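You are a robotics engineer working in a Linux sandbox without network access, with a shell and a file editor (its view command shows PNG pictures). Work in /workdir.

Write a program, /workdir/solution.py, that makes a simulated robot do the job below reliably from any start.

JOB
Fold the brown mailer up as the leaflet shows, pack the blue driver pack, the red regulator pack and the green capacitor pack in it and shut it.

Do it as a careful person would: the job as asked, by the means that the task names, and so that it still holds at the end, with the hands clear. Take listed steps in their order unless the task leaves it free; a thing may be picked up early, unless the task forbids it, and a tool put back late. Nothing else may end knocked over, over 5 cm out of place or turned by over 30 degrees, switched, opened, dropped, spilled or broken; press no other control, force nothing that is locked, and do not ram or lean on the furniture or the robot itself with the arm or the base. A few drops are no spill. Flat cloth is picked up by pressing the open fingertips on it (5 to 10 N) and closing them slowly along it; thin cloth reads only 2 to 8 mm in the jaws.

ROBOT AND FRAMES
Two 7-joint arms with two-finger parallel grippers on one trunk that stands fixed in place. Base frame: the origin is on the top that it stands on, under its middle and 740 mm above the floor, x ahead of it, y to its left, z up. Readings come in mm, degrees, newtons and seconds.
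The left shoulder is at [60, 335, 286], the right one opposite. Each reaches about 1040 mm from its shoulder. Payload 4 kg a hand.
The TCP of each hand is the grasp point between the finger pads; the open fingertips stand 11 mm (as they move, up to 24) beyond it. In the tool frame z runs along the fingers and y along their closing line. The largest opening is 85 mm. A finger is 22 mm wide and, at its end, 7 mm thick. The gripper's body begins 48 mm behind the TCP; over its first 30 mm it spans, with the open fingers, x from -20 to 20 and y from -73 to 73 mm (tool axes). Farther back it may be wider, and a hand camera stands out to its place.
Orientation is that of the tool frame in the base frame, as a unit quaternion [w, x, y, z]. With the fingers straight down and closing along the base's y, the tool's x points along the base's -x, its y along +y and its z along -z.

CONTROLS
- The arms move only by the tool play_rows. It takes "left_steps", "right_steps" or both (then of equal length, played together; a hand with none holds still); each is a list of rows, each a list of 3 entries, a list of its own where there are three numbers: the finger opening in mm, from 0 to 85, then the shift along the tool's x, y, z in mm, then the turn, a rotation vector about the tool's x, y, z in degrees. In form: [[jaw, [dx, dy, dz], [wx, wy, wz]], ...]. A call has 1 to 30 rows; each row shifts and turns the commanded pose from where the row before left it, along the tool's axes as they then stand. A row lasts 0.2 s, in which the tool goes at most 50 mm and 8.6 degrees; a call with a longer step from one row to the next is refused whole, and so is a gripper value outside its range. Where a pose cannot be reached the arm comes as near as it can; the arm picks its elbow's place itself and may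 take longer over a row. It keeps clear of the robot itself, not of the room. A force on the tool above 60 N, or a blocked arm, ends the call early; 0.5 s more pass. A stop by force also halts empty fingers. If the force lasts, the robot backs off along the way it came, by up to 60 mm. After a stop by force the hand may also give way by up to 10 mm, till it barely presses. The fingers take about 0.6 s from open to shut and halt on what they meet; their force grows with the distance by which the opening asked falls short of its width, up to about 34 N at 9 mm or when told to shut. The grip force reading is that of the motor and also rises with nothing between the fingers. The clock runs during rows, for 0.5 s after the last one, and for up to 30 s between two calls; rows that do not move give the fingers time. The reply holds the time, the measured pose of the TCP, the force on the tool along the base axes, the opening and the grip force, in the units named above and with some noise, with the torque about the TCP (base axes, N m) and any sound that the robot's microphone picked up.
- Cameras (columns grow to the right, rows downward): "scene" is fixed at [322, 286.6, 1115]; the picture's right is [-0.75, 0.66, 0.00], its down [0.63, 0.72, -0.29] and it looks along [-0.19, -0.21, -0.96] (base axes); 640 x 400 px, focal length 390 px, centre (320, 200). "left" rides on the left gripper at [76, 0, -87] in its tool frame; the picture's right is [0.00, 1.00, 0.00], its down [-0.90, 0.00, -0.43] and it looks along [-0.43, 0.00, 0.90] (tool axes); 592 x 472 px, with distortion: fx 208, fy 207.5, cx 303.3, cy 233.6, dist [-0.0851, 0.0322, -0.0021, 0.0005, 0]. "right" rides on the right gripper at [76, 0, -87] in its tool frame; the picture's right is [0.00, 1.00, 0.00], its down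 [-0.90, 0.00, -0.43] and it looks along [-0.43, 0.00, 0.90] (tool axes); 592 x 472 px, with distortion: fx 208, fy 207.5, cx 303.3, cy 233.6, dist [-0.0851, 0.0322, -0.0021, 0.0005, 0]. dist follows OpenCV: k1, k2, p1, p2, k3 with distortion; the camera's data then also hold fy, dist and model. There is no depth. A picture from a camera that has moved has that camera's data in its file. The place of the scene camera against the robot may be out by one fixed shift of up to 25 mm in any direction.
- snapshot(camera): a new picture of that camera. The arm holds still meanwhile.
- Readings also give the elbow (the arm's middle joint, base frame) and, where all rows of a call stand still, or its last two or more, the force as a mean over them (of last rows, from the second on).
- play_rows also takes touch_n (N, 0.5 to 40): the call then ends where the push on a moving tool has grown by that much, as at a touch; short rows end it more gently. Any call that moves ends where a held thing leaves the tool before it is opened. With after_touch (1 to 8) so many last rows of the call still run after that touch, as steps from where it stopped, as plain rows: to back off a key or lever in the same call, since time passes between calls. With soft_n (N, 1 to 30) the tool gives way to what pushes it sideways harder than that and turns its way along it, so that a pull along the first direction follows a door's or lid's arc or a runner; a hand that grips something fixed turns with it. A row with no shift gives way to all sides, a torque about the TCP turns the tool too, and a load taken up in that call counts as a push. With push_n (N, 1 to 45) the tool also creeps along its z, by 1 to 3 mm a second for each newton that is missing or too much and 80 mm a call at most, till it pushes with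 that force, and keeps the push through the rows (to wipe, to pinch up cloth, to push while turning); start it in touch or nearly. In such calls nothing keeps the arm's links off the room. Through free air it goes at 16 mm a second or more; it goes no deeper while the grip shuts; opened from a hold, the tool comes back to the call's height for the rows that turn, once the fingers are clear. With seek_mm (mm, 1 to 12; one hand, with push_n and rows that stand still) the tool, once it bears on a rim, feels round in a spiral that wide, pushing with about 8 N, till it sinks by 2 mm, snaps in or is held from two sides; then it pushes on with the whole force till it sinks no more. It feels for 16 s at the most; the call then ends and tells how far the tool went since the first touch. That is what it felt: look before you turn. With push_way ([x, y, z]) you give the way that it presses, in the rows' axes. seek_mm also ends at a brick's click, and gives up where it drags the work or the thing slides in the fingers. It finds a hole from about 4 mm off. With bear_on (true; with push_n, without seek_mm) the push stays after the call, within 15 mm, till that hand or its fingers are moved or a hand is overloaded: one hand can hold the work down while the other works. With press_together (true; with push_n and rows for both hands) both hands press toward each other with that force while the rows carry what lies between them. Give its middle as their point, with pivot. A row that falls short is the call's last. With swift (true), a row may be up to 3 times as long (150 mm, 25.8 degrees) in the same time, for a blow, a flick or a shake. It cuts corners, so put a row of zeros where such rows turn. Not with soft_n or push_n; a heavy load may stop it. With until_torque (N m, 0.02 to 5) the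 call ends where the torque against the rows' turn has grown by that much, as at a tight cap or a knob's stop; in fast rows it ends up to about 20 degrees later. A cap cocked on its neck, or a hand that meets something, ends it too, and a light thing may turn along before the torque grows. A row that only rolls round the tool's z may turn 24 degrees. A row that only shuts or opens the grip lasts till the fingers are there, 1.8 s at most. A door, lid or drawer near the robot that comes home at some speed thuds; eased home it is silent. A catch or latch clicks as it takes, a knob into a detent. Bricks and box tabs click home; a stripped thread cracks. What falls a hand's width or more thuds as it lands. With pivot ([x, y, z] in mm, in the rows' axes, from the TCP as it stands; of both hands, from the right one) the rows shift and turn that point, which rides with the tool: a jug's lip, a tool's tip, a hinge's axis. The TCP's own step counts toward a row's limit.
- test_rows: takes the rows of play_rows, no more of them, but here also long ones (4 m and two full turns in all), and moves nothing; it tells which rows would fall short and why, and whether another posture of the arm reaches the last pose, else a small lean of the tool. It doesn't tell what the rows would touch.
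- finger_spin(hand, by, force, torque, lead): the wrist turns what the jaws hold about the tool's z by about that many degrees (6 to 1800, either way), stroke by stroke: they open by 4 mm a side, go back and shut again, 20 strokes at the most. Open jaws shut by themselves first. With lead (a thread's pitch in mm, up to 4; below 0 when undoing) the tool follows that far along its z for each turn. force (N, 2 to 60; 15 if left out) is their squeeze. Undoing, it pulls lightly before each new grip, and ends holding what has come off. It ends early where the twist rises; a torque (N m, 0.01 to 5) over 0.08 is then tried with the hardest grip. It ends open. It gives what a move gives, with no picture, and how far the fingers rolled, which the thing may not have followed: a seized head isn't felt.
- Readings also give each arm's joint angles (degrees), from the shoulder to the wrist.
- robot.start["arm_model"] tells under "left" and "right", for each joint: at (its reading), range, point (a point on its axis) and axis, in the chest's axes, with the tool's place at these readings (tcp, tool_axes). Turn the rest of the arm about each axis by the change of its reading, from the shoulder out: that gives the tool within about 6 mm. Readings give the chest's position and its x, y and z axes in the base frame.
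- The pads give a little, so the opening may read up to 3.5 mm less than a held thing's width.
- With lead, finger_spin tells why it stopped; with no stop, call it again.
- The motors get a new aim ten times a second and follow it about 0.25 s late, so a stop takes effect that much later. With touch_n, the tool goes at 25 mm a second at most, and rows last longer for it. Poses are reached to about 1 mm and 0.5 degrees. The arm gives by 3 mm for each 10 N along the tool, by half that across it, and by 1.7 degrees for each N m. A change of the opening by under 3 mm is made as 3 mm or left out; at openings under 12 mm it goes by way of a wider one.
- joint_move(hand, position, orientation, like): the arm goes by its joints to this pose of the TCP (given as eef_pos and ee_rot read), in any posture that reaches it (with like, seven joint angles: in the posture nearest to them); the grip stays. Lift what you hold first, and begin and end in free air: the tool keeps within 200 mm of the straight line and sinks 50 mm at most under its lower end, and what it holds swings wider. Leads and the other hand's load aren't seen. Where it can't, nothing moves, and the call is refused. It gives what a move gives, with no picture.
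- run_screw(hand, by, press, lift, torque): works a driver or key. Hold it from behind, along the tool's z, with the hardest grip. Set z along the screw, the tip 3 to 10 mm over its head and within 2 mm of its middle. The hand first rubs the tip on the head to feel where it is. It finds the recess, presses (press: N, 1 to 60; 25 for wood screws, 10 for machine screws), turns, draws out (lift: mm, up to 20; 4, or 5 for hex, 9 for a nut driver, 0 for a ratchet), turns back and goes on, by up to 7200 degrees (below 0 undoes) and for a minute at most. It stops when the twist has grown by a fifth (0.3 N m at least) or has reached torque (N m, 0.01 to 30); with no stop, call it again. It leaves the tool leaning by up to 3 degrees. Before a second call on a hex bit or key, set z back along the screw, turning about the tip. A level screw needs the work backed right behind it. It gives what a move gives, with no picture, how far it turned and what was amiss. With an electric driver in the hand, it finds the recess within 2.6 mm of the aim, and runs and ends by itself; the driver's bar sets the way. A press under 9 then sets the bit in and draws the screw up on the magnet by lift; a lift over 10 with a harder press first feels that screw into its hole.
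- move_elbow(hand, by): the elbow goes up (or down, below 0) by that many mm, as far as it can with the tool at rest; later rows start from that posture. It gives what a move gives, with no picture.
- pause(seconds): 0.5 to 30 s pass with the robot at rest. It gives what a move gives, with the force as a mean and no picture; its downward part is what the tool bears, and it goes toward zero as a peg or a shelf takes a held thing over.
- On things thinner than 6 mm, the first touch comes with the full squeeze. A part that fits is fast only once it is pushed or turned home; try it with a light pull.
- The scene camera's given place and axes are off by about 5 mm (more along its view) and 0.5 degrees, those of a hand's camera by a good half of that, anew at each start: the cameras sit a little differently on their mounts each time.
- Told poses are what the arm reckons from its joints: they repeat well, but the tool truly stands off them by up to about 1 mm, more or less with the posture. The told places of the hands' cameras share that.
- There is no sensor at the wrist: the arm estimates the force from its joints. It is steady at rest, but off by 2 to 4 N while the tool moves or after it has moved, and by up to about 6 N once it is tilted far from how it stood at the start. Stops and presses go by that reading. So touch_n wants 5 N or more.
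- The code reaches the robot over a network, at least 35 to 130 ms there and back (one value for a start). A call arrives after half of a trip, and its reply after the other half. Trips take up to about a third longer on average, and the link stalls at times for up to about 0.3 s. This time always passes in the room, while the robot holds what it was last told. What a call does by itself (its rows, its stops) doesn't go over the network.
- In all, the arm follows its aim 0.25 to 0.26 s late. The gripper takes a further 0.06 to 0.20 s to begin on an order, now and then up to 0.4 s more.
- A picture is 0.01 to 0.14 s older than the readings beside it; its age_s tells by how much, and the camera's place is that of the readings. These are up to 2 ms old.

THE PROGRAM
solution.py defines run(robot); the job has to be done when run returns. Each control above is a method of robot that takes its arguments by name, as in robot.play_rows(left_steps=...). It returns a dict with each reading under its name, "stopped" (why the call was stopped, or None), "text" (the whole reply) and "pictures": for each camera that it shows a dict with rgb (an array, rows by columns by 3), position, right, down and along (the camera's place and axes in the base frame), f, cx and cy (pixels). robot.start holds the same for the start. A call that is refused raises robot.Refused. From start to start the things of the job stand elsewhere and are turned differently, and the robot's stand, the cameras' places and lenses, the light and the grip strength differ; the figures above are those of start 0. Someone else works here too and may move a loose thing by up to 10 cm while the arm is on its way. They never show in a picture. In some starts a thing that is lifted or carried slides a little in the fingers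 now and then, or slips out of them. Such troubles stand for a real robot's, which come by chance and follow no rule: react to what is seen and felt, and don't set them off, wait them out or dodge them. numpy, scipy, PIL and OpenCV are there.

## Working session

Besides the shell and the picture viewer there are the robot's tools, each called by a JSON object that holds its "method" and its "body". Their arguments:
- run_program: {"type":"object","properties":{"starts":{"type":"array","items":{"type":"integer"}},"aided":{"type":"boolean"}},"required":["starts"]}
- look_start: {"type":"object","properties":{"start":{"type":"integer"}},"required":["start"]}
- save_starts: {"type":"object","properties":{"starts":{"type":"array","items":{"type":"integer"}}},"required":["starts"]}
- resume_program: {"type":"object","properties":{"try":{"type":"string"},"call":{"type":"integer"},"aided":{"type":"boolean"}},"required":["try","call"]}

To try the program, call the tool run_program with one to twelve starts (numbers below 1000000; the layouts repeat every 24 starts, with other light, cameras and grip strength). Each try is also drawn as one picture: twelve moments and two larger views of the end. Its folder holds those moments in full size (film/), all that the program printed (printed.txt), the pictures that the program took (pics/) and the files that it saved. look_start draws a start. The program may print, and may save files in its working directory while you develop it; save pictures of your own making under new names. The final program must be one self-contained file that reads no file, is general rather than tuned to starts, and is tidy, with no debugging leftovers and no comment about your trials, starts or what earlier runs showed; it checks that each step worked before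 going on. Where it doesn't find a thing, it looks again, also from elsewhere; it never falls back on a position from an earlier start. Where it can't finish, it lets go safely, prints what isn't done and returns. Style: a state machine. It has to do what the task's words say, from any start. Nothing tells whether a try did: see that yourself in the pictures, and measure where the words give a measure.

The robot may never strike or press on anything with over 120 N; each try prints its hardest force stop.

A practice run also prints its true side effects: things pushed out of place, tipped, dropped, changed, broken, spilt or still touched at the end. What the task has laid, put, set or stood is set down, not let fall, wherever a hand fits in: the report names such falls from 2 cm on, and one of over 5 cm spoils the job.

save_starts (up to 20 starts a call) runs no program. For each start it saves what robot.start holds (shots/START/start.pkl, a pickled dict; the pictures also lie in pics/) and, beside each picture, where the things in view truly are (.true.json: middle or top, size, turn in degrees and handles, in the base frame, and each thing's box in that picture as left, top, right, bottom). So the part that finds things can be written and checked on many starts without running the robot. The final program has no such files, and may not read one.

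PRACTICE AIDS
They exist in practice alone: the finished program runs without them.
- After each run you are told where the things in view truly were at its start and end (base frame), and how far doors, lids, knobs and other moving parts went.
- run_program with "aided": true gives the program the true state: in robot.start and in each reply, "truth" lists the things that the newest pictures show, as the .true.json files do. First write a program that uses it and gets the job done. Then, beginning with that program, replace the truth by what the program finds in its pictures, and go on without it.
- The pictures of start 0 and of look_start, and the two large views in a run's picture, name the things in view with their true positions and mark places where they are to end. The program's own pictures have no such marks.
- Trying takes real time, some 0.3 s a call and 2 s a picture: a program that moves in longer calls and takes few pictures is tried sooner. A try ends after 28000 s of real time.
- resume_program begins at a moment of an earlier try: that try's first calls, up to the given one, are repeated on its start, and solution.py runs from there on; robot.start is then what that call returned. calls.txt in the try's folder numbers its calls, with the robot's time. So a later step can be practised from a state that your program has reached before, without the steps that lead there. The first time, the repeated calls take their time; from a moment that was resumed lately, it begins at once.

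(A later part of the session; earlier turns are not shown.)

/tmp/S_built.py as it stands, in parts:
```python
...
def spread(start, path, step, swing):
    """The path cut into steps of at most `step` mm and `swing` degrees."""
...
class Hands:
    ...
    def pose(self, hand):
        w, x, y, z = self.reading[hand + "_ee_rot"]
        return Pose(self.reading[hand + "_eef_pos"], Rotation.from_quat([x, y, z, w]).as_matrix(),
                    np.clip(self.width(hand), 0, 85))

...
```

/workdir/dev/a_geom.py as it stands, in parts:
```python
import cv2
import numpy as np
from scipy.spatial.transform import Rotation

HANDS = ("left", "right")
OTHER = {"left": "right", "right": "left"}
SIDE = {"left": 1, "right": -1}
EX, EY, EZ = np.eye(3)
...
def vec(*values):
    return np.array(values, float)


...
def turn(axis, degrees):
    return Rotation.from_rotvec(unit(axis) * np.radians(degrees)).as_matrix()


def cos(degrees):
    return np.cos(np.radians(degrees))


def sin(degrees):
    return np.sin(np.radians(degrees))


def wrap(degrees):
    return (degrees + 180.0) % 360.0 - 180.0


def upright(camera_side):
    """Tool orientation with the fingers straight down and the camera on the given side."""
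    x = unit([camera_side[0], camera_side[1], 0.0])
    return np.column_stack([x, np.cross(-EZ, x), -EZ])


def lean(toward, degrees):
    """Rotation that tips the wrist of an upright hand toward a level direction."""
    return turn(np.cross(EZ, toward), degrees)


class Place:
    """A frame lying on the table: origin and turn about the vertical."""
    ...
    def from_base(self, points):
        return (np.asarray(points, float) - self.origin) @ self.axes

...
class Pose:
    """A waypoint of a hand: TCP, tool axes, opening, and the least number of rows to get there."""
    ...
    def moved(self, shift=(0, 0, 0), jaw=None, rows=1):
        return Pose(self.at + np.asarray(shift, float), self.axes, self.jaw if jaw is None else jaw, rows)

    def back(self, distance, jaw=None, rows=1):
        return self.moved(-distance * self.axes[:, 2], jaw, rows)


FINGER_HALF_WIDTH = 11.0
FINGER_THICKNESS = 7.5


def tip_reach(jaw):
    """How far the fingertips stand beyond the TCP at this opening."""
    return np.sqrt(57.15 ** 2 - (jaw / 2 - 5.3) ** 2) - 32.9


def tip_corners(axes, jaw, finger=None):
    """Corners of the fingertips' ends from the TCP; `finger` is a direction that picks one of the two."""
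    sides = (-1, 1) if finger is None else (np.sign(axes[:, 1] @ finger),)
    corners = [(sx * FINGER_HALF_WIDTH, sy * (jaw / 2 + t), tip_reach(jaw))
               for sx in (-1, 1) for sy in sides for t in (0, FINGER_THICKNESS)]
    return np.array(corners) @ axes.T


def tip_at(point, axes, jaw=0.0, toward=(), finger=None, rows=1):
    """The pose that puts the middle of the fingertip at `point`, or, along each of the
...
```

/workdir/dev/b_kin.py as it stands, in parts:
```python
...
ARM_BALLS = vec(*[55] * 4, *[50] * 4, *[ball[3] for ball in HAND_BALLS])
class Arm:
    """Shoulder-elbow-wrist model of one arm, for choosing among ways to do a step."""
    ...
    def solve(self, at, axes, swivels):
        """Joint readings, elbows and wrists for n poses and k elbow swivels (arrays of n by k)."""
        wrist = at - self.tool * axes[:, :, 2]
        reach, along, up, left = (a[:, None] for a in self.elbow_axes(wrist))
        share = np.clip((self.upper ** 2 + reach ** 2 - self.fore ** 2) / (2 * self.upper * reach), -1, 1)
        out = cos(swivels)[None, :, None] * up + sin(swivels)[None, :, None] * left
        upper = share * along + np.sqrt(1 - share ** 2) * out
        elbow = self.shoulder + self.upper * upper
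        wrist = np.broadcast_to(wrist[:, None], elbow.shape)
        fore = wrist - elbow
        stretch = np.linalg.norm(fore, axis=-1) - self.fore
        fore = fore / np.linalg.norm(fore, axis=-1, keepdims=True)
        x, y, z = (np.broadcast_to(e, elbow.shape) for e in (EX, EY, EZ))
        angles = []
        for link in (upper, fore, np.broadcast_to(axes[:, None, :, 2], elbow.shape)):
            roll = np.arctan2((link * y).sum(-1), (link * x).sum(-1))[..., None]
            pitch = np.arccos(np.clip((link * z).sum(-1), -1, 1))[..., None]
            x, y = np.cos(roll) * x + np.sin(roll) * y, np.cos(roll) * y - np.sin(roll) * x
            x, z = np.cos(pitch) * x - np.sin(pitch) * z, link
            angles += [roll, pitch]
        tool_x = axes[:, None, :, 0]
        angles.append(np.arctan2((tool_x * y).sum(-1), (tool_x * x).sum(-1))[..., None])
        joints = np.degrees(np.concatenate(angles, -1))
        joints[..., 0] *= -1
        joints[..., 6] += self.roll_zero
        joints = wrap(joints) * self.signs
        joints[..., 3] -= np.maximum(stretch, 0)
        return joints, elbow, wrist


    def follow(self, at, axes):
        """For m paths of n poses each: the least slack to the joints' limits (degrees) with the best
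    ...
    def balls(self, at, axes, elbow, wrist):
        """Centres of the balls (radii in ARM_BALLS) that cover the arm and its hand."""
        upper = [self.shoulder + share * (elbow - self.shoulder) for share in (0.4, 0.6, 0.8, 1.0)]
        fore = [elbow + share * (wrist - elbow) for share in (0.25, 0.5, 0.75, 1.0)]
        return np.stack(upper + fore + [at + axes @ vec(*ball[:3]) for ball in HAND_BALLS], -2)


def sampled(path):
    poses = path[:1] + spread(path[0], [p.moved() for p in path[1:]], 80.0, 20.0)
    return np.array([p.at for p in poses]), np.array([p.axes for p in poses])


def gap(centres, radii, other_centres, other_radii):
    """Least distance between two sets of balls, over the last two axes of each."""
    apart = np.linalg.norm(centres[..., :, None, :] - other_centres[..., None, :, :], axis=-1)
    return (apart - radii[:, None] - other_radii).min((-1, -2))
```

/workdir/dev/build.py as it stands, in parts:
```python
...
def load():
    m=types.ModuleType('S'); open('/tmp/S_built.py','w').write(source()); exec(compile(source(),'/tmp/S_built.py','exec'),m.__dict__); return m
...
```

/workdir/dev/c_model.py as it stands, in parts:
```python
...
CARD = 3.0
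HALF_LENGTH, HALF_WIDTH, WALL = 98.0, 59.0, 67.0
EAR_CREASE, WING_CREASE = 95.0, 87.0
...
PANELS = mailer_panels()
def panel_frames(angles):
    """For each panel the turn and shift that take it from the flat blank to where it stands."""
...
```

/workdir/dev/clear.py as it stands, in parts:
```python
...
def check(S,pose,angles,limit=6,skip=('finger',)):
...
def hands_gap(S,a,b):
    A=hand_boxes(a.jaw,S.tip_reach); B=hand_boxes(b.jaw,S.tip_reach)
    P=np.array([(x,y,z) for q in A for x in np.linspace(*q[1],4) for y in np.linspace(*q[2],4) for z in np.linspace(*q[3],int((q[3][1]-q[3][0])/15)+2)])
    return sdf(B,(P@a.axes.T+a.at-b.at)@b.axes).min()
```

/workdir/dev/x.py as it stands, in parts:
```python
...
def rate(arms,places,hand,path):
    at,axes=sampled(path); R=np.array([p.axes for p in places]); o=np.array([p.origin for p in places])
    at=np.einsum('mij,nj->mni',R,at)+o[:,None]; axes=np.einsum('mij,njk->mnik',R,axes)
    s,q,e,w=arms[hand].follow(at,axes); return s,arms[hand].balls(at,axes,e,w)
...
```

```bash
cd /workdir && mkdir -p old && cp -r dev old/dev_ctx3 && python3 - <<'E'
import re
p='dev/a_geom.py'; s=open(p).read()
s=s.replace("from scipy.spatial.transform import Rotation\n","from scipy import ndimage, sparse\nfrom scipy.sparse.csgraph import dijkstra\nfrom scipy.spatial.transform import Rotation\n")
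s=s.replace('''        return self.moved(-distance * self.axes[:, 2], jaw, rows)
''','''        return self.moved(-distance * self.axes[:, 2], jaw, rows)

    def raised(self, height):
        return self.moved((0, 0, max(0.0, height - self.at[2])))

    def swung(self, axis, centre, degrees, rows=1):
        spin = turn(axis, degrees)
        return Pose(centre + spin @ (self.at - centre), spin @ self.axes, self.jaw, rows)

    def kept(self, seconds):
        return self.moved(rows=round(5 * seconds))
''')
open(p,'w').write(s)
p='dev/b_kin.py'; s=open(p).read()
s=s.replace("        return joints, elbow, wrist\n\n\n","        return joints, elbow, wrist\n\n")
s=s.replace("80.0, 20.0)","120.0, 20.0)")
open(p,'w').write(s)
E
cat > dev/f_ops.py <<'E'


# ---------------------------------------------------------------- hand paths, in the mailer's frame

CLEAR_HEIGHT = 330.0
SQUARE = 88.5
FRONT_CREASE, BACK_CREASE = vec(0, -HALF_WIDTH, CARD / 2), vec(0, HALF_WIDTH, CARD / 2)


class Way:
    """One way to do a step: the stages of the working hand's path, the other hand's holds,
    the points that need the table under them, and the hands that may do the work."""

    def __init__(self, stages, holds=(), feet=(), hands=HANDS, cost=0.0):
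        self.stages, self.holds, self.feet, self.hands, self.cost = stages, holds, feet, hands, cost
        self.work = [pose for stage in stages for pose in stage]


def from_above(path):
    return [path[0].raised(CLEAR_HEIGHT)] + list(path)


def corner_at(point, axes, corner=(0, 0), jaw=0.0, rows=1):
    """The pose that puts a point of the fingertips (x and y in the tool's frame) at `point`."""
    return Pose(np.asarray(point, float) - axes @ vec(*corner, tip_reach(jaw)), axes, jaw, rows)


class Crease:
    """A crease lying on the table, with the fingertip poses for raising the panel beyond it."""

    def __init__(self, point, out):
        self.point, self.out = vec(*point, 0), vec(*out, 0)

    def tip(self, far, high, tilt, rows=1):
        """Shut fingers leaning outward, their leading edge so far out from the crease and so high."""
        axes = lean(self.out, tilt) @ upright(self.out)
        return corner_at(self.point + far * self.out + high * EZ, axes, (-FINGER_HALF_WIDTH, 0), rows=rows)

    def behind(self, radius, angle, tilt, rows=1):
        """The leading edge on the outer face of the panel when that stands at `angle`."""
        return self.tip(radius * cos(angle) + CARD / 2 * sin(angle),
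                        CARD / 2 + radius * sin(angle) - CARD / 2 * cos(angle), tilt, rows)


def press(point, axes, depth):
    """Comes down on the card with shut fingers and bears on it."""
    return [tip_at(point + lift * EZ, axes, toward=(-EZ,), rows=rows) for lift, rows in ((80, 1), (7, 1), (-depth, 3))]


def pinch(shut, jaw):
    return [shut.back(75, jaw), shut.moved(jaw=jaw), shut.moved(rows=4)]


def front_pinches(height, jaw):
    """The ways to take the standing front wall by its faces, each under (x, camera side, lean)."""
    choices = [(s * x, s * camera, s * tilt) for s in (1, -1)
               for x, camera, tilt in ((45, -1, 20), (45, 1, 20), (25, 1, 0), (25, -1, 30))]
    return {(x, camera, tilt): pinch(corner_at((x, -HALF_WIDTH, height), lean(EX, tilt) @ upright(camera * EX))
                                     .swung(EX, FRONT_CREASE, 90 - SQUARE), jaw)
            for x, camera, tilt in choices}


DEEP_PINCHES, SHALLOW_PINCHES = front_pinches(14, 45), front_pinches(52, 32)


def pushing(angles, name, x, y, axes, top=None, rows=1):
    """Shut fingers against the outer face of a panel, the middle of their tips level with the panel's
    point (x, y). `top` is the y of a free edge that the fingers cross."""
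    frame, shift = panel_frames(angles)[name]
    corners = tip_corners(axes, 0.0) @ frame
    middle = corners.mean(0)
    corners = corners - middle
    if top is not None:
        shaft = -axes[:, 2] @ frame
        corners = np.vstack([corners, corners + np.outer((top - y - corners[:, 1]) / shaft[1], shaft)])
    return Pose(frame @ (vec(x, y, -corners[:, 2].max()) - middle) + shift, axes, 0.0, rows)


def front_wall_ways(angles):
    """Lifts the wall's edge by friction, gets under it, and folds it so far over that it springs back upright."""
    ways = []
    for s in (1, -1):
        crease = Crease((-25 * s, -HALF_WIDTH), (0, -1))
        lift = [crease.tip(77, 25, 0), crease.tip(77, 8, 0), crease.tip(77, -1, 0, 2), crease.tip(59, -1, 0, 3),
                *[crease.behind(59, a, 0) for a in (5, 12, 20, 28, 36, 45)], crease.behind(59, 45, 0, 12),
                crease.behind(80, 45, 0)]
        fold = [crease.tip(85, 20, 25), crease.tip(80, 9, 25), crease.tip(62, 9, 25)]
        fold += [crease.behind(52, a, tilt) for a, tilt in ((20, 25), (30, 30), (45, 35), (60, 35), (75, 35), (90, 35),
                                                            (105, 35), (120, 32), (135, 28), (145, 24), (154, 24))]
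        leave = [fold[-1].kept(7.5), *[crease.behind(52, a, 30) for a in (135, 120, 105, 90, 70)], crease.tip(45, 70, 30)]
        stages = [(lift if angles["front"] < 15 else []) + fold + leave]
        for x, y, toward, tilt in ((10, 30, EY, 15), (25, 30, s * EX, 25), (0, 45, -s * EX, 20)):
            axes = lean(toward, tilt) @ upright(s * EX)
            ways.append(Way(stages, [press(vec(x * s, y, CARD), axes, 14)], feet=[(x * s, y), (0, -30)]))
    return ways


def back_wall_ways():
    """Tips the blank by its front wall to get under the flap, raises lid and wall together, then
    comes in low behind the wall and folds that over."""
    ways = []
    crease = Crease((0, HALF_WIDTH), (0, 1))
    under = [crease.tip(265, 50, 38), crease.tip(265, 14, 38), crease.tip(226, 14, 38)]
    fold = [crease.behind(*step) for step in ((222, 8, 38), (220, 15, 38), (218, 30, 40), (216, 45, 45), (216, 60, 45),
                                              (216, 75, 45), (216, 90, 45), (216, 102, 45), (216, 102, 45, 12),
                                              (216, 80, 50), (216, 60, 55), (200, 35, 55))]
    low = [crease.behind(*step) for step in ((55, 55, 55), (55, 70, 55), (52, 85, 50), (52, 100, 45), (52, 115, 40),
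                                             (52, 128, 35), (52, 138, 30))]
    fold += [crease.tip(90, 48, 55), *low, low[-1].kept(7.5), *low[-2::-1], crease.tip(90, 40, 55), crease.tip(190, 60, 55)]
    hold = press(vec(0, -10, CARD), lean(-EY, 17) @ upright(-EY), 6)
    for grip in DEEP_PINCHES.values():
        tipped = [grip[-1].swung(EX, FRONT_CREASE, 18)]
        ways.append(Way([under, fold], [grip, tipped, hold], feet=[(0, -50), (0, 30)]))
    return ways


def ear_path(angles, wall, side):
    """Swings an ear round its crease from behind, far enough for it to spring back square."""
    if wall == "back":
        steps = ((0, 36, 40, 5), (30, 32, 40, 8), (60, 28, 38, 10), (90, 22, 35, 12), (120, 20, 30, 14),
                 (140, 20, 27, 15), (157, 20, 25, 15))
    else:
        steps = [(a, 38, 15, ahead) for a, ahead in ((-35, 5), (0, 5), (30, 3), (60, 0), (90, 0), (120, 0), (140, 0), (155, 0))]
    way, out, name = (1 if wall == "back" else -1), side * EX, (wall + " ear", side)
    sweep = [pushing({**angles, name: angle}, name, side * (EAR_CREASE + 38), way * (HALF_WIDTH + high),
                     lean(out, tilt) @ lean(-EY, ahead) @ upright(out), top=way * (HALF_WIDTH + 62))
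             for angle, high, tilt, ahead in steps]
    first, last = sweep[0].moved((0, 14 * way, 0)), sweep[-4].moved(15 * out)
    return [first.back(70), first, *sweep, sweep[-1].kept(4.5), *sweep[-2:-5:-1], last, last.back(70)]


def ear_ways(angles, side, walls):
    angles = {**angles, "front": SQUARE}
    stages = [ear_path(angles, wall, side) for wall in walls]
    return [Way([[path[0].moved((0, 0, 50)), *path] for path in stages], [grip])
            for (x, _, tilt), grip in DEEP_PINCHES.items() if x * side < 0 and tilt != 0]


def roll_pose(side, x, z, tilt, jaw, back=True, rows=1):
    """The tip of the finger nearer the middle at (x, z), by its back or by its pad."""
    axes = lean(side * EX, tilt) @ upright(-EY)
    inner = -np.sign(side * axes[0, 1])
    return corner_at((side * x, -8, z), axes, (0, inner * (jaw / 2 + FINGER_THICKNESS * back)), jaw, rows)


def roll_stages(side):
    """Gets under the inner wall, carries it up and over, and pinches it against the outer wall."""
    under = [roll_pose(side, x, z, 40, 0) for x, z in ((265, 60), (262, 10), (222, 10))]
    up = [roll_pose(side, 98 + r * cos(a), 1.5 + r * sin(a), tilt, jaw) for a, r, tilt, jaw in
          ((12, 122, 40, 0), (25, 120, 40, 0), (40, 119, 40, 0), (55, 118, 38, 30), (70, 117, 34, 60),
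           (85, 116, 30, 60), (100, 114, 28, 60))]
    over = [roll_pose(side, 93 - 50 * sin(a), 68 + 50 * cos(a), tilt, jaw, rows=2) for a, tilt, jaw in
            ((40, 28, 60), (60, 28, 60), (80, 25, 58), (100, 20, 52))]
    down = [roll_pose(side, x, z, tilt, jaw, False, 4) for x, z, tilt, jaw in
            ((54, 45, 14, 48), (58, 33, 8, 44), (68, 26, 3, 33), (80, 24, 0, 20), (89.5, 22, 0, 10))]
    return [under, up + over + down]


def tipped_sideways(pose, side):
    return pose.swung(EY, vec(-side * HALF_LENGTH, 0, 0), -8 * side)


def side_ways(angles, side):
    """The first side is rolled with the back wall held square by its far ear, the second by the front wall."""
    stages = roll_stages(side)
    if angles["inner", -side] > 45:
        return [Way(stages, [grip, [tipped_sideways(grip[-1], side)]])
                for (x, _, tilt), grip in DEEP_PINCHES.items() if x * side < 0 and tilt != 0]
    ways = []
    for ahead in (20, 30):
        shut = corner_at((-side * EAR_CREASE, 28, 30), lean(-EY, ahead) @ upright(-EY))
        rise = [shut.swung(EX, BACK_CREASE, a - 90, 2) for a in np.linspace(angles["back"], SQUARE + 2, 5)]
        ways.append(Way(stages, [pinch(rise[0], 40) + rise[1:], [tipped_sideways(rise[-1], side)]]))
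    return ways
E
python3 - <<'E'
p='/workdir/dev/c_model.py'; s=open(p).read()
s+='''

def panel_points(outline, step):
    """Points along a panel's outline and over its face."""
    corners = np.array(outline, np.float32)
    points = [p for a, b in zip(corners, np.roll(corners, -1, 0))
              for p in np.linspace(a, b, int(np.linalg.norm(b - a) / step) + 1, endpoint=False)]
    xs, ys = (np.arange(low + step, high - step / 2, 1.5 * step) for low, high in zip(corners.min(0), corners.max(0)))
    points += [(x, y) for x in xs for y in ys if cv2.pointPolygonTest(corners, (float(x), float(y)), False) > 0]
    return np.column_stack([points, np.full(len(points), CARD / 2)])


PANEL_POINTS = {name: panel_points(panel[3], 30) for name, panel in PANELS.items()}


def mailer_points(angles):
    frames = panel_frames(angles)
    return np.vstack([points @ frames[name][0].T + frames[name][1] for name, points in PANEL_POINTS.items()])


PACKS = {"red": vec(75, 46, 22), "green": vec(70, 36, 22), "blue": vec(100, 40, 22)}
'''
open(p,'w').write(s)
E
cat > dev/g_plan.py <<'E'


# ---------------------------------------------------------------- choosing where and how to do a step

REGRIP_COST, PACK_COST = 300.0, 600.0
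LEAST_SLACK, EASY_SLACK = 6.0, 18.0
SITE_STEP, SITE_TURN = 20.0, 7.5
UPPER_BALLS = 11


class Room:
    """What is known of the table: where it bears, what stands on it, and how far ahead the hands may go."""

    CELL, CORNER, SHAPE = 5.0, vec(-300, -1100), (220, 440)
    CLUTTER_HEIGHT = 300.0

    def __init__(self, top, clutter, far):
        self.support = self.CELL * (ndimage.distance_transform_edt(top) - ndimage.distance_transform_edt(~top))
        self.clear = self.CELL * ndimage.distance_transform_edt(~clutter)
        self.far = far

    @classmethod
    def cells(cls):
        return cls.CORNER + cls.CELL * np.stack(np.indices(cls.SHAPE), -1)

    def read(self, field, points):
        index = np.clip(np.rint((points[..., :2] - self.CORNER) / self.CELL).astype(int), 0, np.array(self.SHAPE) - 1)
        return field[index[..., 0], index[..., 1]]

    def clutter_gap(self, points, radii=0.0):
        aside = np.maximum(self.read(self.clear, points), points[..., 2] - self.CLUTTER_HEIGHT)
        return np.minimum(aside, self.far - points[..., 0]) - radii


def post_gap(points, radii=0.0, bases=HANDS):
    """Distance to the robot's mast and to the bases of its arms."""
    x, y, z = np.moveaxis(points, -1, 0)
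    apart = np.hypot(x, y) - np.where(z - radii < 120, 50, 25)
    for hand in bases:
        apart = np.minimum(apart, np.maximum(np.hypot(x - 60, y - 330 * SIDE[hand]) - 52, z - 345))
    return apart - radii


def pack_gap(name, place, points, radii=0.0):
    outside = np.abs(place.from_base(points) - PACKS[name][2] / 2 * EZ) - PACKS[name] / 2
    return np.linalg.norm(np.maximum(outside, 0), axis=-1) - radii


class Sites:
    """Many places of the mailer at once, as rows of x, y and turn."""

    def __init__(self, rows):
        self.rows = np.atleast_2d(np.asarray(rows, float))
        self.origins = np.column_stack([self.rows[:, :2], np.zeros(len(self.rows))])
        self.axes = Rotation.from_rotvec(np.radians(self.rows[:, 2:]) * EZ).as_matrix()

    def points(self, points):
        return np.einsum("mij,nj->mni", self.axes, points) + self.origins[:, None]


class Reach:
    """One hand's path at each of some sites: its slack, the joint angles, and the room that the arm takes."""

    def __init__(self, arm, room, path, sites):
        at, axes = sampled(path)
        at, axes = sites.points(at), np.einsum("mij,njk->mnik", sites.axes, axes)
        slack, self.joints, elbow, wrist = arm.follow(at, axes)
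        self.balls = arm.balls(at, axes, elbow, wrist)
        free = np.minimum(room.clutter_gap(self.balls, ARM_BALLS), post_gap(self.balls, ARM_BALLS, [OTHER[arm.hand]]))
        own = post_gap(self.balls[:, :, 8:], ARM_BALLS[8:], [arm.hand])
        self.slack = np.minimum(slack, np.minimum(free.min((1, 2)), own.min((1, 2))) / 2)

    def gap_to(self, other, rows):
        """Between either arm and all of the other; the ways themselves keep the two grippers apart."""
        mine, theirs = self.balls[rows][:, :, None], other.balls[rows][:, None, -1:]
        upper = slice(UPPER_BALLS)
        return np.minimum(gap(mine[..., upper, :], ARM_BALLS[upper], theirs, ARM_BALLS),
                          gap(mine, ARM_BALLS, theirs[..., upper, :], ARM_BALLS[upper])).min((1, 2))


class Plan:
    """The way, the hand that does the work, the drags (grip, places) before it, and the packs in the way."""

    def __init__(self, way, worker, drags, blocking):
        self.way, self.worker, self.drags, self.blocking = way, worker, drags, blocking


class Planner:
    def __init__(self, arms, room, place, angles, packs):
        self.arms, self.room, self.place, self.angles, self.packs = arms, room, place, angles, packs
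        self.here = Sites([place.x, place.y, place.yaw])

    def standing(self, sites, shapes):
        """Where the mailer, in all these shapes, lies on the table and is clear of what stands there."""
        points = np.unique(np.round(np.vstack([mailer_points(shape) for shape in shapes])), axis=0)
        corners = np.array([(x, y, 0) for x in (-HALF_LENGTH, HALF_LENGTH) for y in (-HALF_WIDTH, HALF_WIDTH)])

        def margins(where):
            placed = where.points(points)
            return np.column_stack([self.room.read(self.room.support, where.points(corners)).min(1) + 20,
                                    self.room.clutter_gap(placed).min(1) - 15,
                                    post_gap(placed[:, points[:, 2] > 6]).min(1, initial=99) - 10])

        allowed = np.minimum(margins(self.here) - 1, 0) if shapes == [self.angles] else 0
        touched = {name: pack_gap(name, place, sites.points(points)).min(1)
                   < min(18, pack_gap(name, place, self.here.points(points)).min() - 1 if shapes == [self.angles] else 18)
                   for name, place in self.packs.items()}
        return (margins(sites) >= allowed).all(1), touched

    def choices(self, sites, ways, shapes):
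        """For each way and working hand: the cost of doing it at each site, and the packs that it would touch."""
        stands, touched = self.standing(sites, shapes)
        reaches = {}

        def reach(hand, path):
            key = (hand, id(path[0]), len(path))
            if key not in reaches:
                reaches[key] = Reach(self.arms[hand], self.room, from_above(path), sites)
            return reaches[key]

        for way in ways:
            feet = sites.points(np.array([(x, y, 0) for x, y in [(0, 0), *way.feet]]))
            borne = stands & (self.room.read(self.room.support, feet).min(1) > 20)
            for worker in way.hands:
                work = reach(worker, way.work)
                slack = np.where(borne, work.slack, -1)
                for hold in way.holds:
                    if (slack >= LEAST_SLACK).any():
                        held = reach(OTHER[worker], hold)
                        slack = np.minimum(slack, held.slack)
                        rows = np.flatnonzero(slack >= LEAST_SLACK)
                        slack[rows] = np.minimum(slack[rows], work.gap_to(held, rows) / 2)
                if (slack >= LEAST_SLACK).any():
                    hits = {name: touched[name] | (pack_gap(name, place, work.balls[:, :, 8:], ARM_BALLS[8:]).min((1, 2)) < 8)
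                            for name, place in self.packs.items()}
                    cost = way.cost + 25 * np.maximum(EASY_SLACK - slack, 0) + PACK_COST * sum(hits.values())
                    yield way, worker, np.where(slack >= LEAST_SLACK, cost, np.inf), hits

    def grid(self):
        """The sites that the mailer could be slid to, with their numbers on a lattice through its place."""
        x, y = (start + SITE_STEP * np.arange(np.floor((min(low, start) - start) / SITE_STEP),
                                              np.ceil((max(high, start) - start) / SITE_STEP) + 1)
                for start, low, high in ((self.place.x, 130, 450), (self.place.y, -300, 300)))
        rows = np.stack(np.meshgrid(x, y, self.place.yaw + np.arange(0, 360, SITE_TURN), indexing="ij"), -1)
        near = self.room.read(self.room.support, rows) > min(40, self.room.read(self.room.support, self.place.origin) - 1)
        stands, touched = self.standing(Sites(rows[near]), [self.angles])
        near[near] = stands
        numbers = np.full(near.shape, -1)
        numbers[near] = np.arange(near.sum())
        return Sites(rows[near]), numbers, {name: hit[stands] for name, hit in touched.items()}

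    def routes(self, sites, numbers, touched, grips, holding):
        """Least cost of getting to each site with each grip (the last layer: with none), and the way back."""
        count, start = len(sites.rows), int(np.abs(sites.rows - self.here.rows).sum(1).argmin())
        pairs = np.vstack([np.column_stack([a.ravel(), b.ravel()]) for a, b in
                           ((numbers[:-1], numbers[1:]), (numbers[:, :-1], numbers[:, 1:]), (numbers, np.roll(numbers, 1, 2)))])
        pairs = pairs[(pairs >= 0).all(1)]
        pairs = np.vstack([pairs, pairs[:, ::-1]])
        hits = sum(touched.values()) + np.zeros(count)
        weights = SITE_STEP + PACK_COST * np.maximum(hits[pairs[:, 1]] - hits[pairs[:, 0]], 0)
        free, edges, usable = len(grips) * count, [], []
        for layer, grip in enumerate(grips):
            reaches = [Reach(self.arms[hand], self.room, [path[0].raised(CLEAR_HEIGHT), path[-1]], sites)
                       for hand, path in grip.items()]
            slack = np.min([reach.slack for reach in reaches], 0)
            joints = np.hstack([reach.joints[:, -1] for reach in reaches])
            able = slack >= LEAST_SLACK
            kept = able[pairs].all(1) & (np.abs(joints[pairs[:, 0]] - joints[pairs[:, 1]]).max(1) < 40)
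            strain = np.maximum(EASY_SLACK - slack[pairs[kept, 1]], 0)
            nodes = np.flatnonzero(able)
            edges += [np.column_stack([pairs[kept] + layer * count, weights[kept] + strain]),
                      np.column_stack([nodes + free, nodes + layer * count, np.full(len(nodes), REGRIP_COST)]),
                      np.column_stack([nodes + layer * count, nodes + free, np.ones(len(nodes))])]
            usable.append(able)
        source = start + (grips.index(holding) * count if holding in grips else free)
        edges = np.vstack(edges + [[(source, start + free, 0.5)]])
        graph = sparse.csr_matrix((edges[:, 2], edges[:, :2].T.astype(int)), shape=(free + count,) * 2)
        cost, before = dijkstra(graph, indices=source, return_predecessors=True)
        return cost.reshape(-1, count), before, usable

    def plan(self, ways, shapes, grips, holding):
        """The cheapest way to do a step, here or wherever the mailer can be slid to."""
        shapes = [{**self.angles, **shape} for shape in shapes]

        def layer_of(way, worker):
            grip = {OTHER[worker]: way.holds[0]} if way.holds else None
            return next((i for i, g in enumerate(grips) if same_grip(g, grip)), len(grips))

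        def regrip(way, worker):
            return REGRIP_COST * bool(way.holds and not same_grip(holding, {OTHER[worker]: way.holds[0]}))

        best = (np.inf,)
        for way, worker, cost, hits in self.choices(self.here, ways, shapes):
            if cost[0] + regrip(way, worker) < best[0]:
                best = (cost[0] + regrip(way, worker), cost[0], Plan(way, worker, [], [n for n in hits if hits[n][0]]))
        if best[0] < np.inf and (best[1] < 200 or not grips):
            return best[2]
        if not grips:
            return None
        sites, numbers, touched = self.grid()
        reached, before, usable = self.routes(sites, numbers, touched, grips, holding)
        order = np.argsort(reached[-1])
        order = order[np.isfinite(reached[-1][order])]
        best = (np.inf,)
        for batch in np.array_split(order, len(order) // 300 + 1):
            if len(batch) == 0 or reached[-1][batch[0]] > best[0]:
                break
            for way, worker, cost, hits in self.choices(Sites(sites.rows[batch]), ways, shapes):
                layer = layer_of(way, worker)
                total = cost + reached[layer][batch] + REGRIP_COST * bool(way.holds and layer == len(grips))
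                i = int(total.argmin())
                if total[i] < best[0]:
                    best = (total[i], way, worker, layer * len(sites.rows) + batch[i], [n for n in hits if hits[n][i]])
        if best[0] == np.inf:
            return None
        _, way, worker, node, blocking = best
        trail = []
        while node >= 0:
            trail.insert(0, divmod(node, len(sites.rows)))
            node = before[node]
        blocking = [name for name, hit in touched.items() if any(hit[site] for _, site in trail)] + blocking
        clear = ~np.any([np.zeros(len(sites.rows), bool), *touched.values()], 0)
        drags = []
        for layer, run in groupby(trail, key=lambda step: step[0]):
            rows = sites.rows[[site for _, site in run]]
            if len(rows) > 1:
                drags.append((grips[layer], straightened(rows, sites.rows[usable[layer] & clear])))
        return Plan(way, worker, drags, blocking)


def same_grip(a, b):
    return bool(a and b) and a.keys() == b.keys() and all(a[hand] is b[hand] for hand in a)


def lattice(rows, start):
    steps = np.rint((rows - start) / vec(SITE_STEP, SITE_STEP, SITE_TURN)).astype(int)
    return {(i, j, k % round(360 / SITE_TURN)) for i, j, k in steps}


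def straightened(rows, allowed):
    """A lattice route cut short wherever a straight slide stays on allowed sites, as closely spaced places."""
    rows = np.column_stack([rows[:, :2], np.unwrap(rows[:, 2], period=360)])
    allowed, places, i = lattice(allowed, rows[0]), [], 0
    while i < len(rows) - 1:
        j = next(j for j in range(len(rows) - 1, i, -1)
                 if j == i + 1 or lattice(np.linspace(rows[i], rows[j], 3 * (j - i)), rows[0]) <= allowed)
        length = np.linalg.norm(rows[j, :2] - rows[i, :2]) / 16 + abs(rows[j, 2] - rows[i, 2]) / 6
        places += [Place(*row) for row in np.linspace(rows[i], rows[j], int(length) + 2)[1:]]
        i = j
    return places
E
sed -i 's/^import cv2$/from itertools import groupby\n\nimport cv2/' dev/a_geom.py
cat > dev/rooms.py <<'E'
# hand-made table maps per layout (dev only)
import numpy as np
EDGE={0:(315,-410),3:(435,-745),5:(470,-760),6:(410,-625),7:(405,-715),8:(360,-470),9:(410,-615),10:(365,-465),11:(460,-760),12:(410,-555),13:(415,-520),14:(425,-610),15:(455,-670),16:(365,-570),17:(470,-615),18:(460,-505),19:(410,-520),20:(365,-570),21:(515,-700),22:(315,-605),23:(375,-570)}
WALL={1:(640,565),2:(635,570),4:(650,960)}
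def room(S,n):
    n%=24; c=S.Room.cells(); x,y=c[...,0],c[...,1]
    if n in EDGE:
        e,r=EDGE[n]; top=(x<e)&(x>e-710)&(y>r)
        cl=((y>r+1130)&(x<e-100))|((x<min(-10,e-440))&(y<r+470))|(x<e-710)
        return S.Room(top,cl,e+330)
    e,l=WALL[n]; top=(x<e)&(x>e-700)&(y<l)
    cl=((x>e-300)&(y>l-470))|(y<l-1150)&(x>e-620)
    return S.Room(top,cl,e)
E
cat > dev/offplan.py <<'E'
# offline run of the planner through the steps (dev only)
import sys,json,glob,pickle,time; sys.path.insert(0,'/workdir/dev')
import numpy as np, build, rooms
S=build.load()
def truth(i):
    T={}
    for f in glob.glob(f'/workdir/shots/{i}/pics/*.true.json'):
        for t in json.load(open(f))['things']: T[t['name']]=t
    P=lambda t:S.Place(*t['centre'][:2],t['yaw'])
    return P(T['brown mailer']),{n.split()[0]:P(t) for n,t in T.items() if n.endswith('pack') and 'goal' not in n}
def sim(i):
    st=pickle.load(open(f'/workdir/shots/{i}/start.pkl','rb')); arms={h:S.Arm(h,st) for h in S.HANDS}
    place,packs=truth(i); room=rooms.room(S,i); ang={k:0.0 for k in S.PANELS}; hold=None; out='%2d '%i
    G=[{h:g} for g in S.DEEP_PINCHES.values() for h in S.HANDS]
    def step(tag,ways,shapes,grips,after):
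        nonlocal place,hold,out
        t=time.time()
        while True:
            p=S.Planner(arms,room,place,dict(ang),packs).plan(ways,shapes,grips,hold)
            if p is None: out+='| %s NONE '%tag; return False
            if not p.blocking: break
            out+='(park %s)'%p.blocking[0]; del packs[p.blocking[0]]; hold=None
        if p.drags: place=p.drags[-1][1][-1]
        g={S.OTHER[p.worker]:p.way.holds[0]} if p.way.holds else None
        hold=next((x for x in G if S.same_grip(x,g)),None) if tag!='B' else None
        out+='| %s %s%d d%d (%.0f,%.0f,%.0f) %.0fs'%(tag,p.worker[0],ways.index(p.way),len(p.drags),place.x,place.y,S.wrap(place.yaw),time.time()-t); ang.update(after); return True
    if not step('F',S.front_wall_ways(ang),[{'front':a} for a in(20,90,150)],[],{'front':89}): return out
    step('B',S.back_wall_ways(),[{'back':a} for a in(8,30,60,90,130)],G,{'back':65,'lid':-12})
    for s in (1,-1):
        step('E%+d'%s,S.ear_ways(ang,s,['back','front']),[{}],G,{('back ear',s):88,('front ear',s):88})
    for s in (-1,1):
        step('R%+d'%s,S.side_ways(ang,s),[{('outer',s):a} for a in (10,40,70)]+[{'back':90}],G,{('outer',s):90,('top',s):90,('inner',s):90,'back':89})
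    return out
if __name__=='__main__':
    for i in sys.argv[1:]: print(sim(int(i)),flush=True)
E
(OMP_NUM_THREADS=1 python3 dev/offplan.py 17 8 & OMP_NUM_THREADS=1 python3 dev/offplan.py 0 11; wait)
```

```text
 0 | F l2 d0 (181,98,71) 0s| B l3 d1 (201,98,-34) 8s| E+1 l0 d1 (201,98,34) 6s(park blue)| E-1 r0 d1 (201,-102,146) 18s| R-1 r1 d1 (221,-102,124) 4s| R+1 l2 d1 (261,-302,86) 6s
17 | F l0 d0 (248,-1,77) 0s| B r6 d1 (328,-1,-170) 17s| E+1 r0 d1 (388,-21,-66) 19s| E-1 l0 d1 (408,-81,-88) 16s| R-1 l0 d2 (368,39,-110) 20s| R+1 r0 d1 (368,-101,-80) 18s
11 | F r1 d0 (339,-232,74) 0s| B l2 d1 (359,-272,-1) 12s| E+1 l0 d1 (359,-232,66) 15s| E-1 r0 d1 (379,-232,82) 13s| R-1 r0 d1 (379,-172,89) 11s| R+1 l0 d0 (379,-172,89) 0s
 8 | F l0 d0 (237,100,80) 0s| B l2 d1 (237,120,-32) 9s| E+1 l0 d1 (237,120,58) 8s| E-1 l0 d2 (277,280,-115) 9s| R-1 l0 d1 (277,200,-115) 6s| R+1 l0 d1 (297,100,80) 10s
```

```bash
cd /workdir && cat > dev/offclear.py <<'E'
import sys; sys.path.insert(0,'/workdir/dev')
import numpy as np, build, clear
S=build.load()
def dense(path): p=S.from_above(path); return p[:1]+S.spread(p[0],[q.moved() for q in p[1:]],25,10)
def pair(tag,ways):
    for i,w in enumerate(ways):
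        W=dense(w.work); print(tag,i,'hands gap',[round(min(clear.hands_gap(S,p,h[-1]) for p in W[::2])) for h in w.holds])
def versus(tag,path,ang,limit=4):
    out={}
    for p in dense(path):
        for c in clear.check(S,p,ang,limit):
            k,v=c.rsplit(' ',1); out[k]=min(out.get(k,99),int(v))
    print(tag,out)
if __name__=='__main__':
    ang={k:0.0 for k in S.PANELS}
    pair('F',S.front_wall_ways(ang)[:3])
    for w in S.front_wall_ways(ang)[:3]:
        for F in (120,150): versus('Fhold %d'%F,w.holds[0][-1:],{'front':F})
    ang['front']=89
    w=S.back_wall_ways()[0]; versus('Bhold',w.holds[2],ang)
    ang.update(back=65,lid=-12)
    pair('E',S.ear_ways(ang,1,['back','front']))
    for k in(1,-1): ang['back ear',k]=ang['front ear',k]=88
    for k,g in list(S.DEEP_PINCHES.items())[:4]: versus('pinch %s'%(k,),g,ang)
    ws=S.side_ways(ang,1); pair('R1',ws)
    for w in ws: versus('ear',w.holds[0][:3],ang); versus('ear up',w.holds[0][-1:],{**ang,'back':90})
    ang.update({(k,-1):90 for k in('outer','top','inner')},back=89); ws=S.side_ways(ang,1); pair('R2',ws)
    for k,g in list(S.DEEP_PINCHES.items())[4:]: versus('pinch %s'%(k,),g,ang)
E
python3 dev/offclear.py
```

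```text
F 0 hands gap [19]
F 1 hands gap [16]
F 2 hands gap [5]
Fhold 120 {'finger/bottom': -5}
Fhold 150 {'finger/bottom': -5}
Fhold 120 {'finger/bottom': -5, 'link/front': -3}
Fhold 150 {'finger/bottom': -5, 'link/front': -1}
Fhold 120 {'finger/bottom': -5}
Fhold 150 {'finger/bottom': -5}
Bhold {'finger/bottom': -4}
E 0 hands gap [24]
E 1 hands gap [71]
E 2 hands gap [29]
pinch (45, -1, 20) {'link/front': -2, 'finger/front': -2}
pinch (45, 1, 20) {'link/front': -2, 'finger/front': -2}
pinch (25, 1, 0) {'finger/front': -2, 'link/front': -2}
pinch (25, -1, 30) {'link/front': -2, 'finger/front': -2}
R1 0 hands gap [49, 65]
R1 1 hands gap [48, 63]
ear {'finger/back ear-1': -3, 'link/back ear-1': 2}
ear up {'finger/back ear-1': -3, 'link/back ear-1': 2}
ear {'finger/back ear-1': -3, 'link/back ear-1': 4}
ear up {'finger/back ear-1': -3, 'finger/front ear-1': 3, 'link/front ear-1': 1, 'link/back ear-1': 3}
R2 0 hands gap [15, 38]
R2 1 hands gap [50, 69]
R2 2 hands gap [22, 47]
pinch (-45, 1, -20) {'link/front': -2, 'link/top-1': 4, 'link/inner-1': 4, 'finger/front': -2}
pinch (-45, -1, -20) {'link/front': -2, 'link/top-1': 4, 'link/inner-1': 4, 'finger/front': -2}
pinch (-25, -1, 0) {'finger/front': -2, 'link/front': -2}
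pinch (-25, 1, -30) {'link/front': -2, 'finger/front': -2}
```

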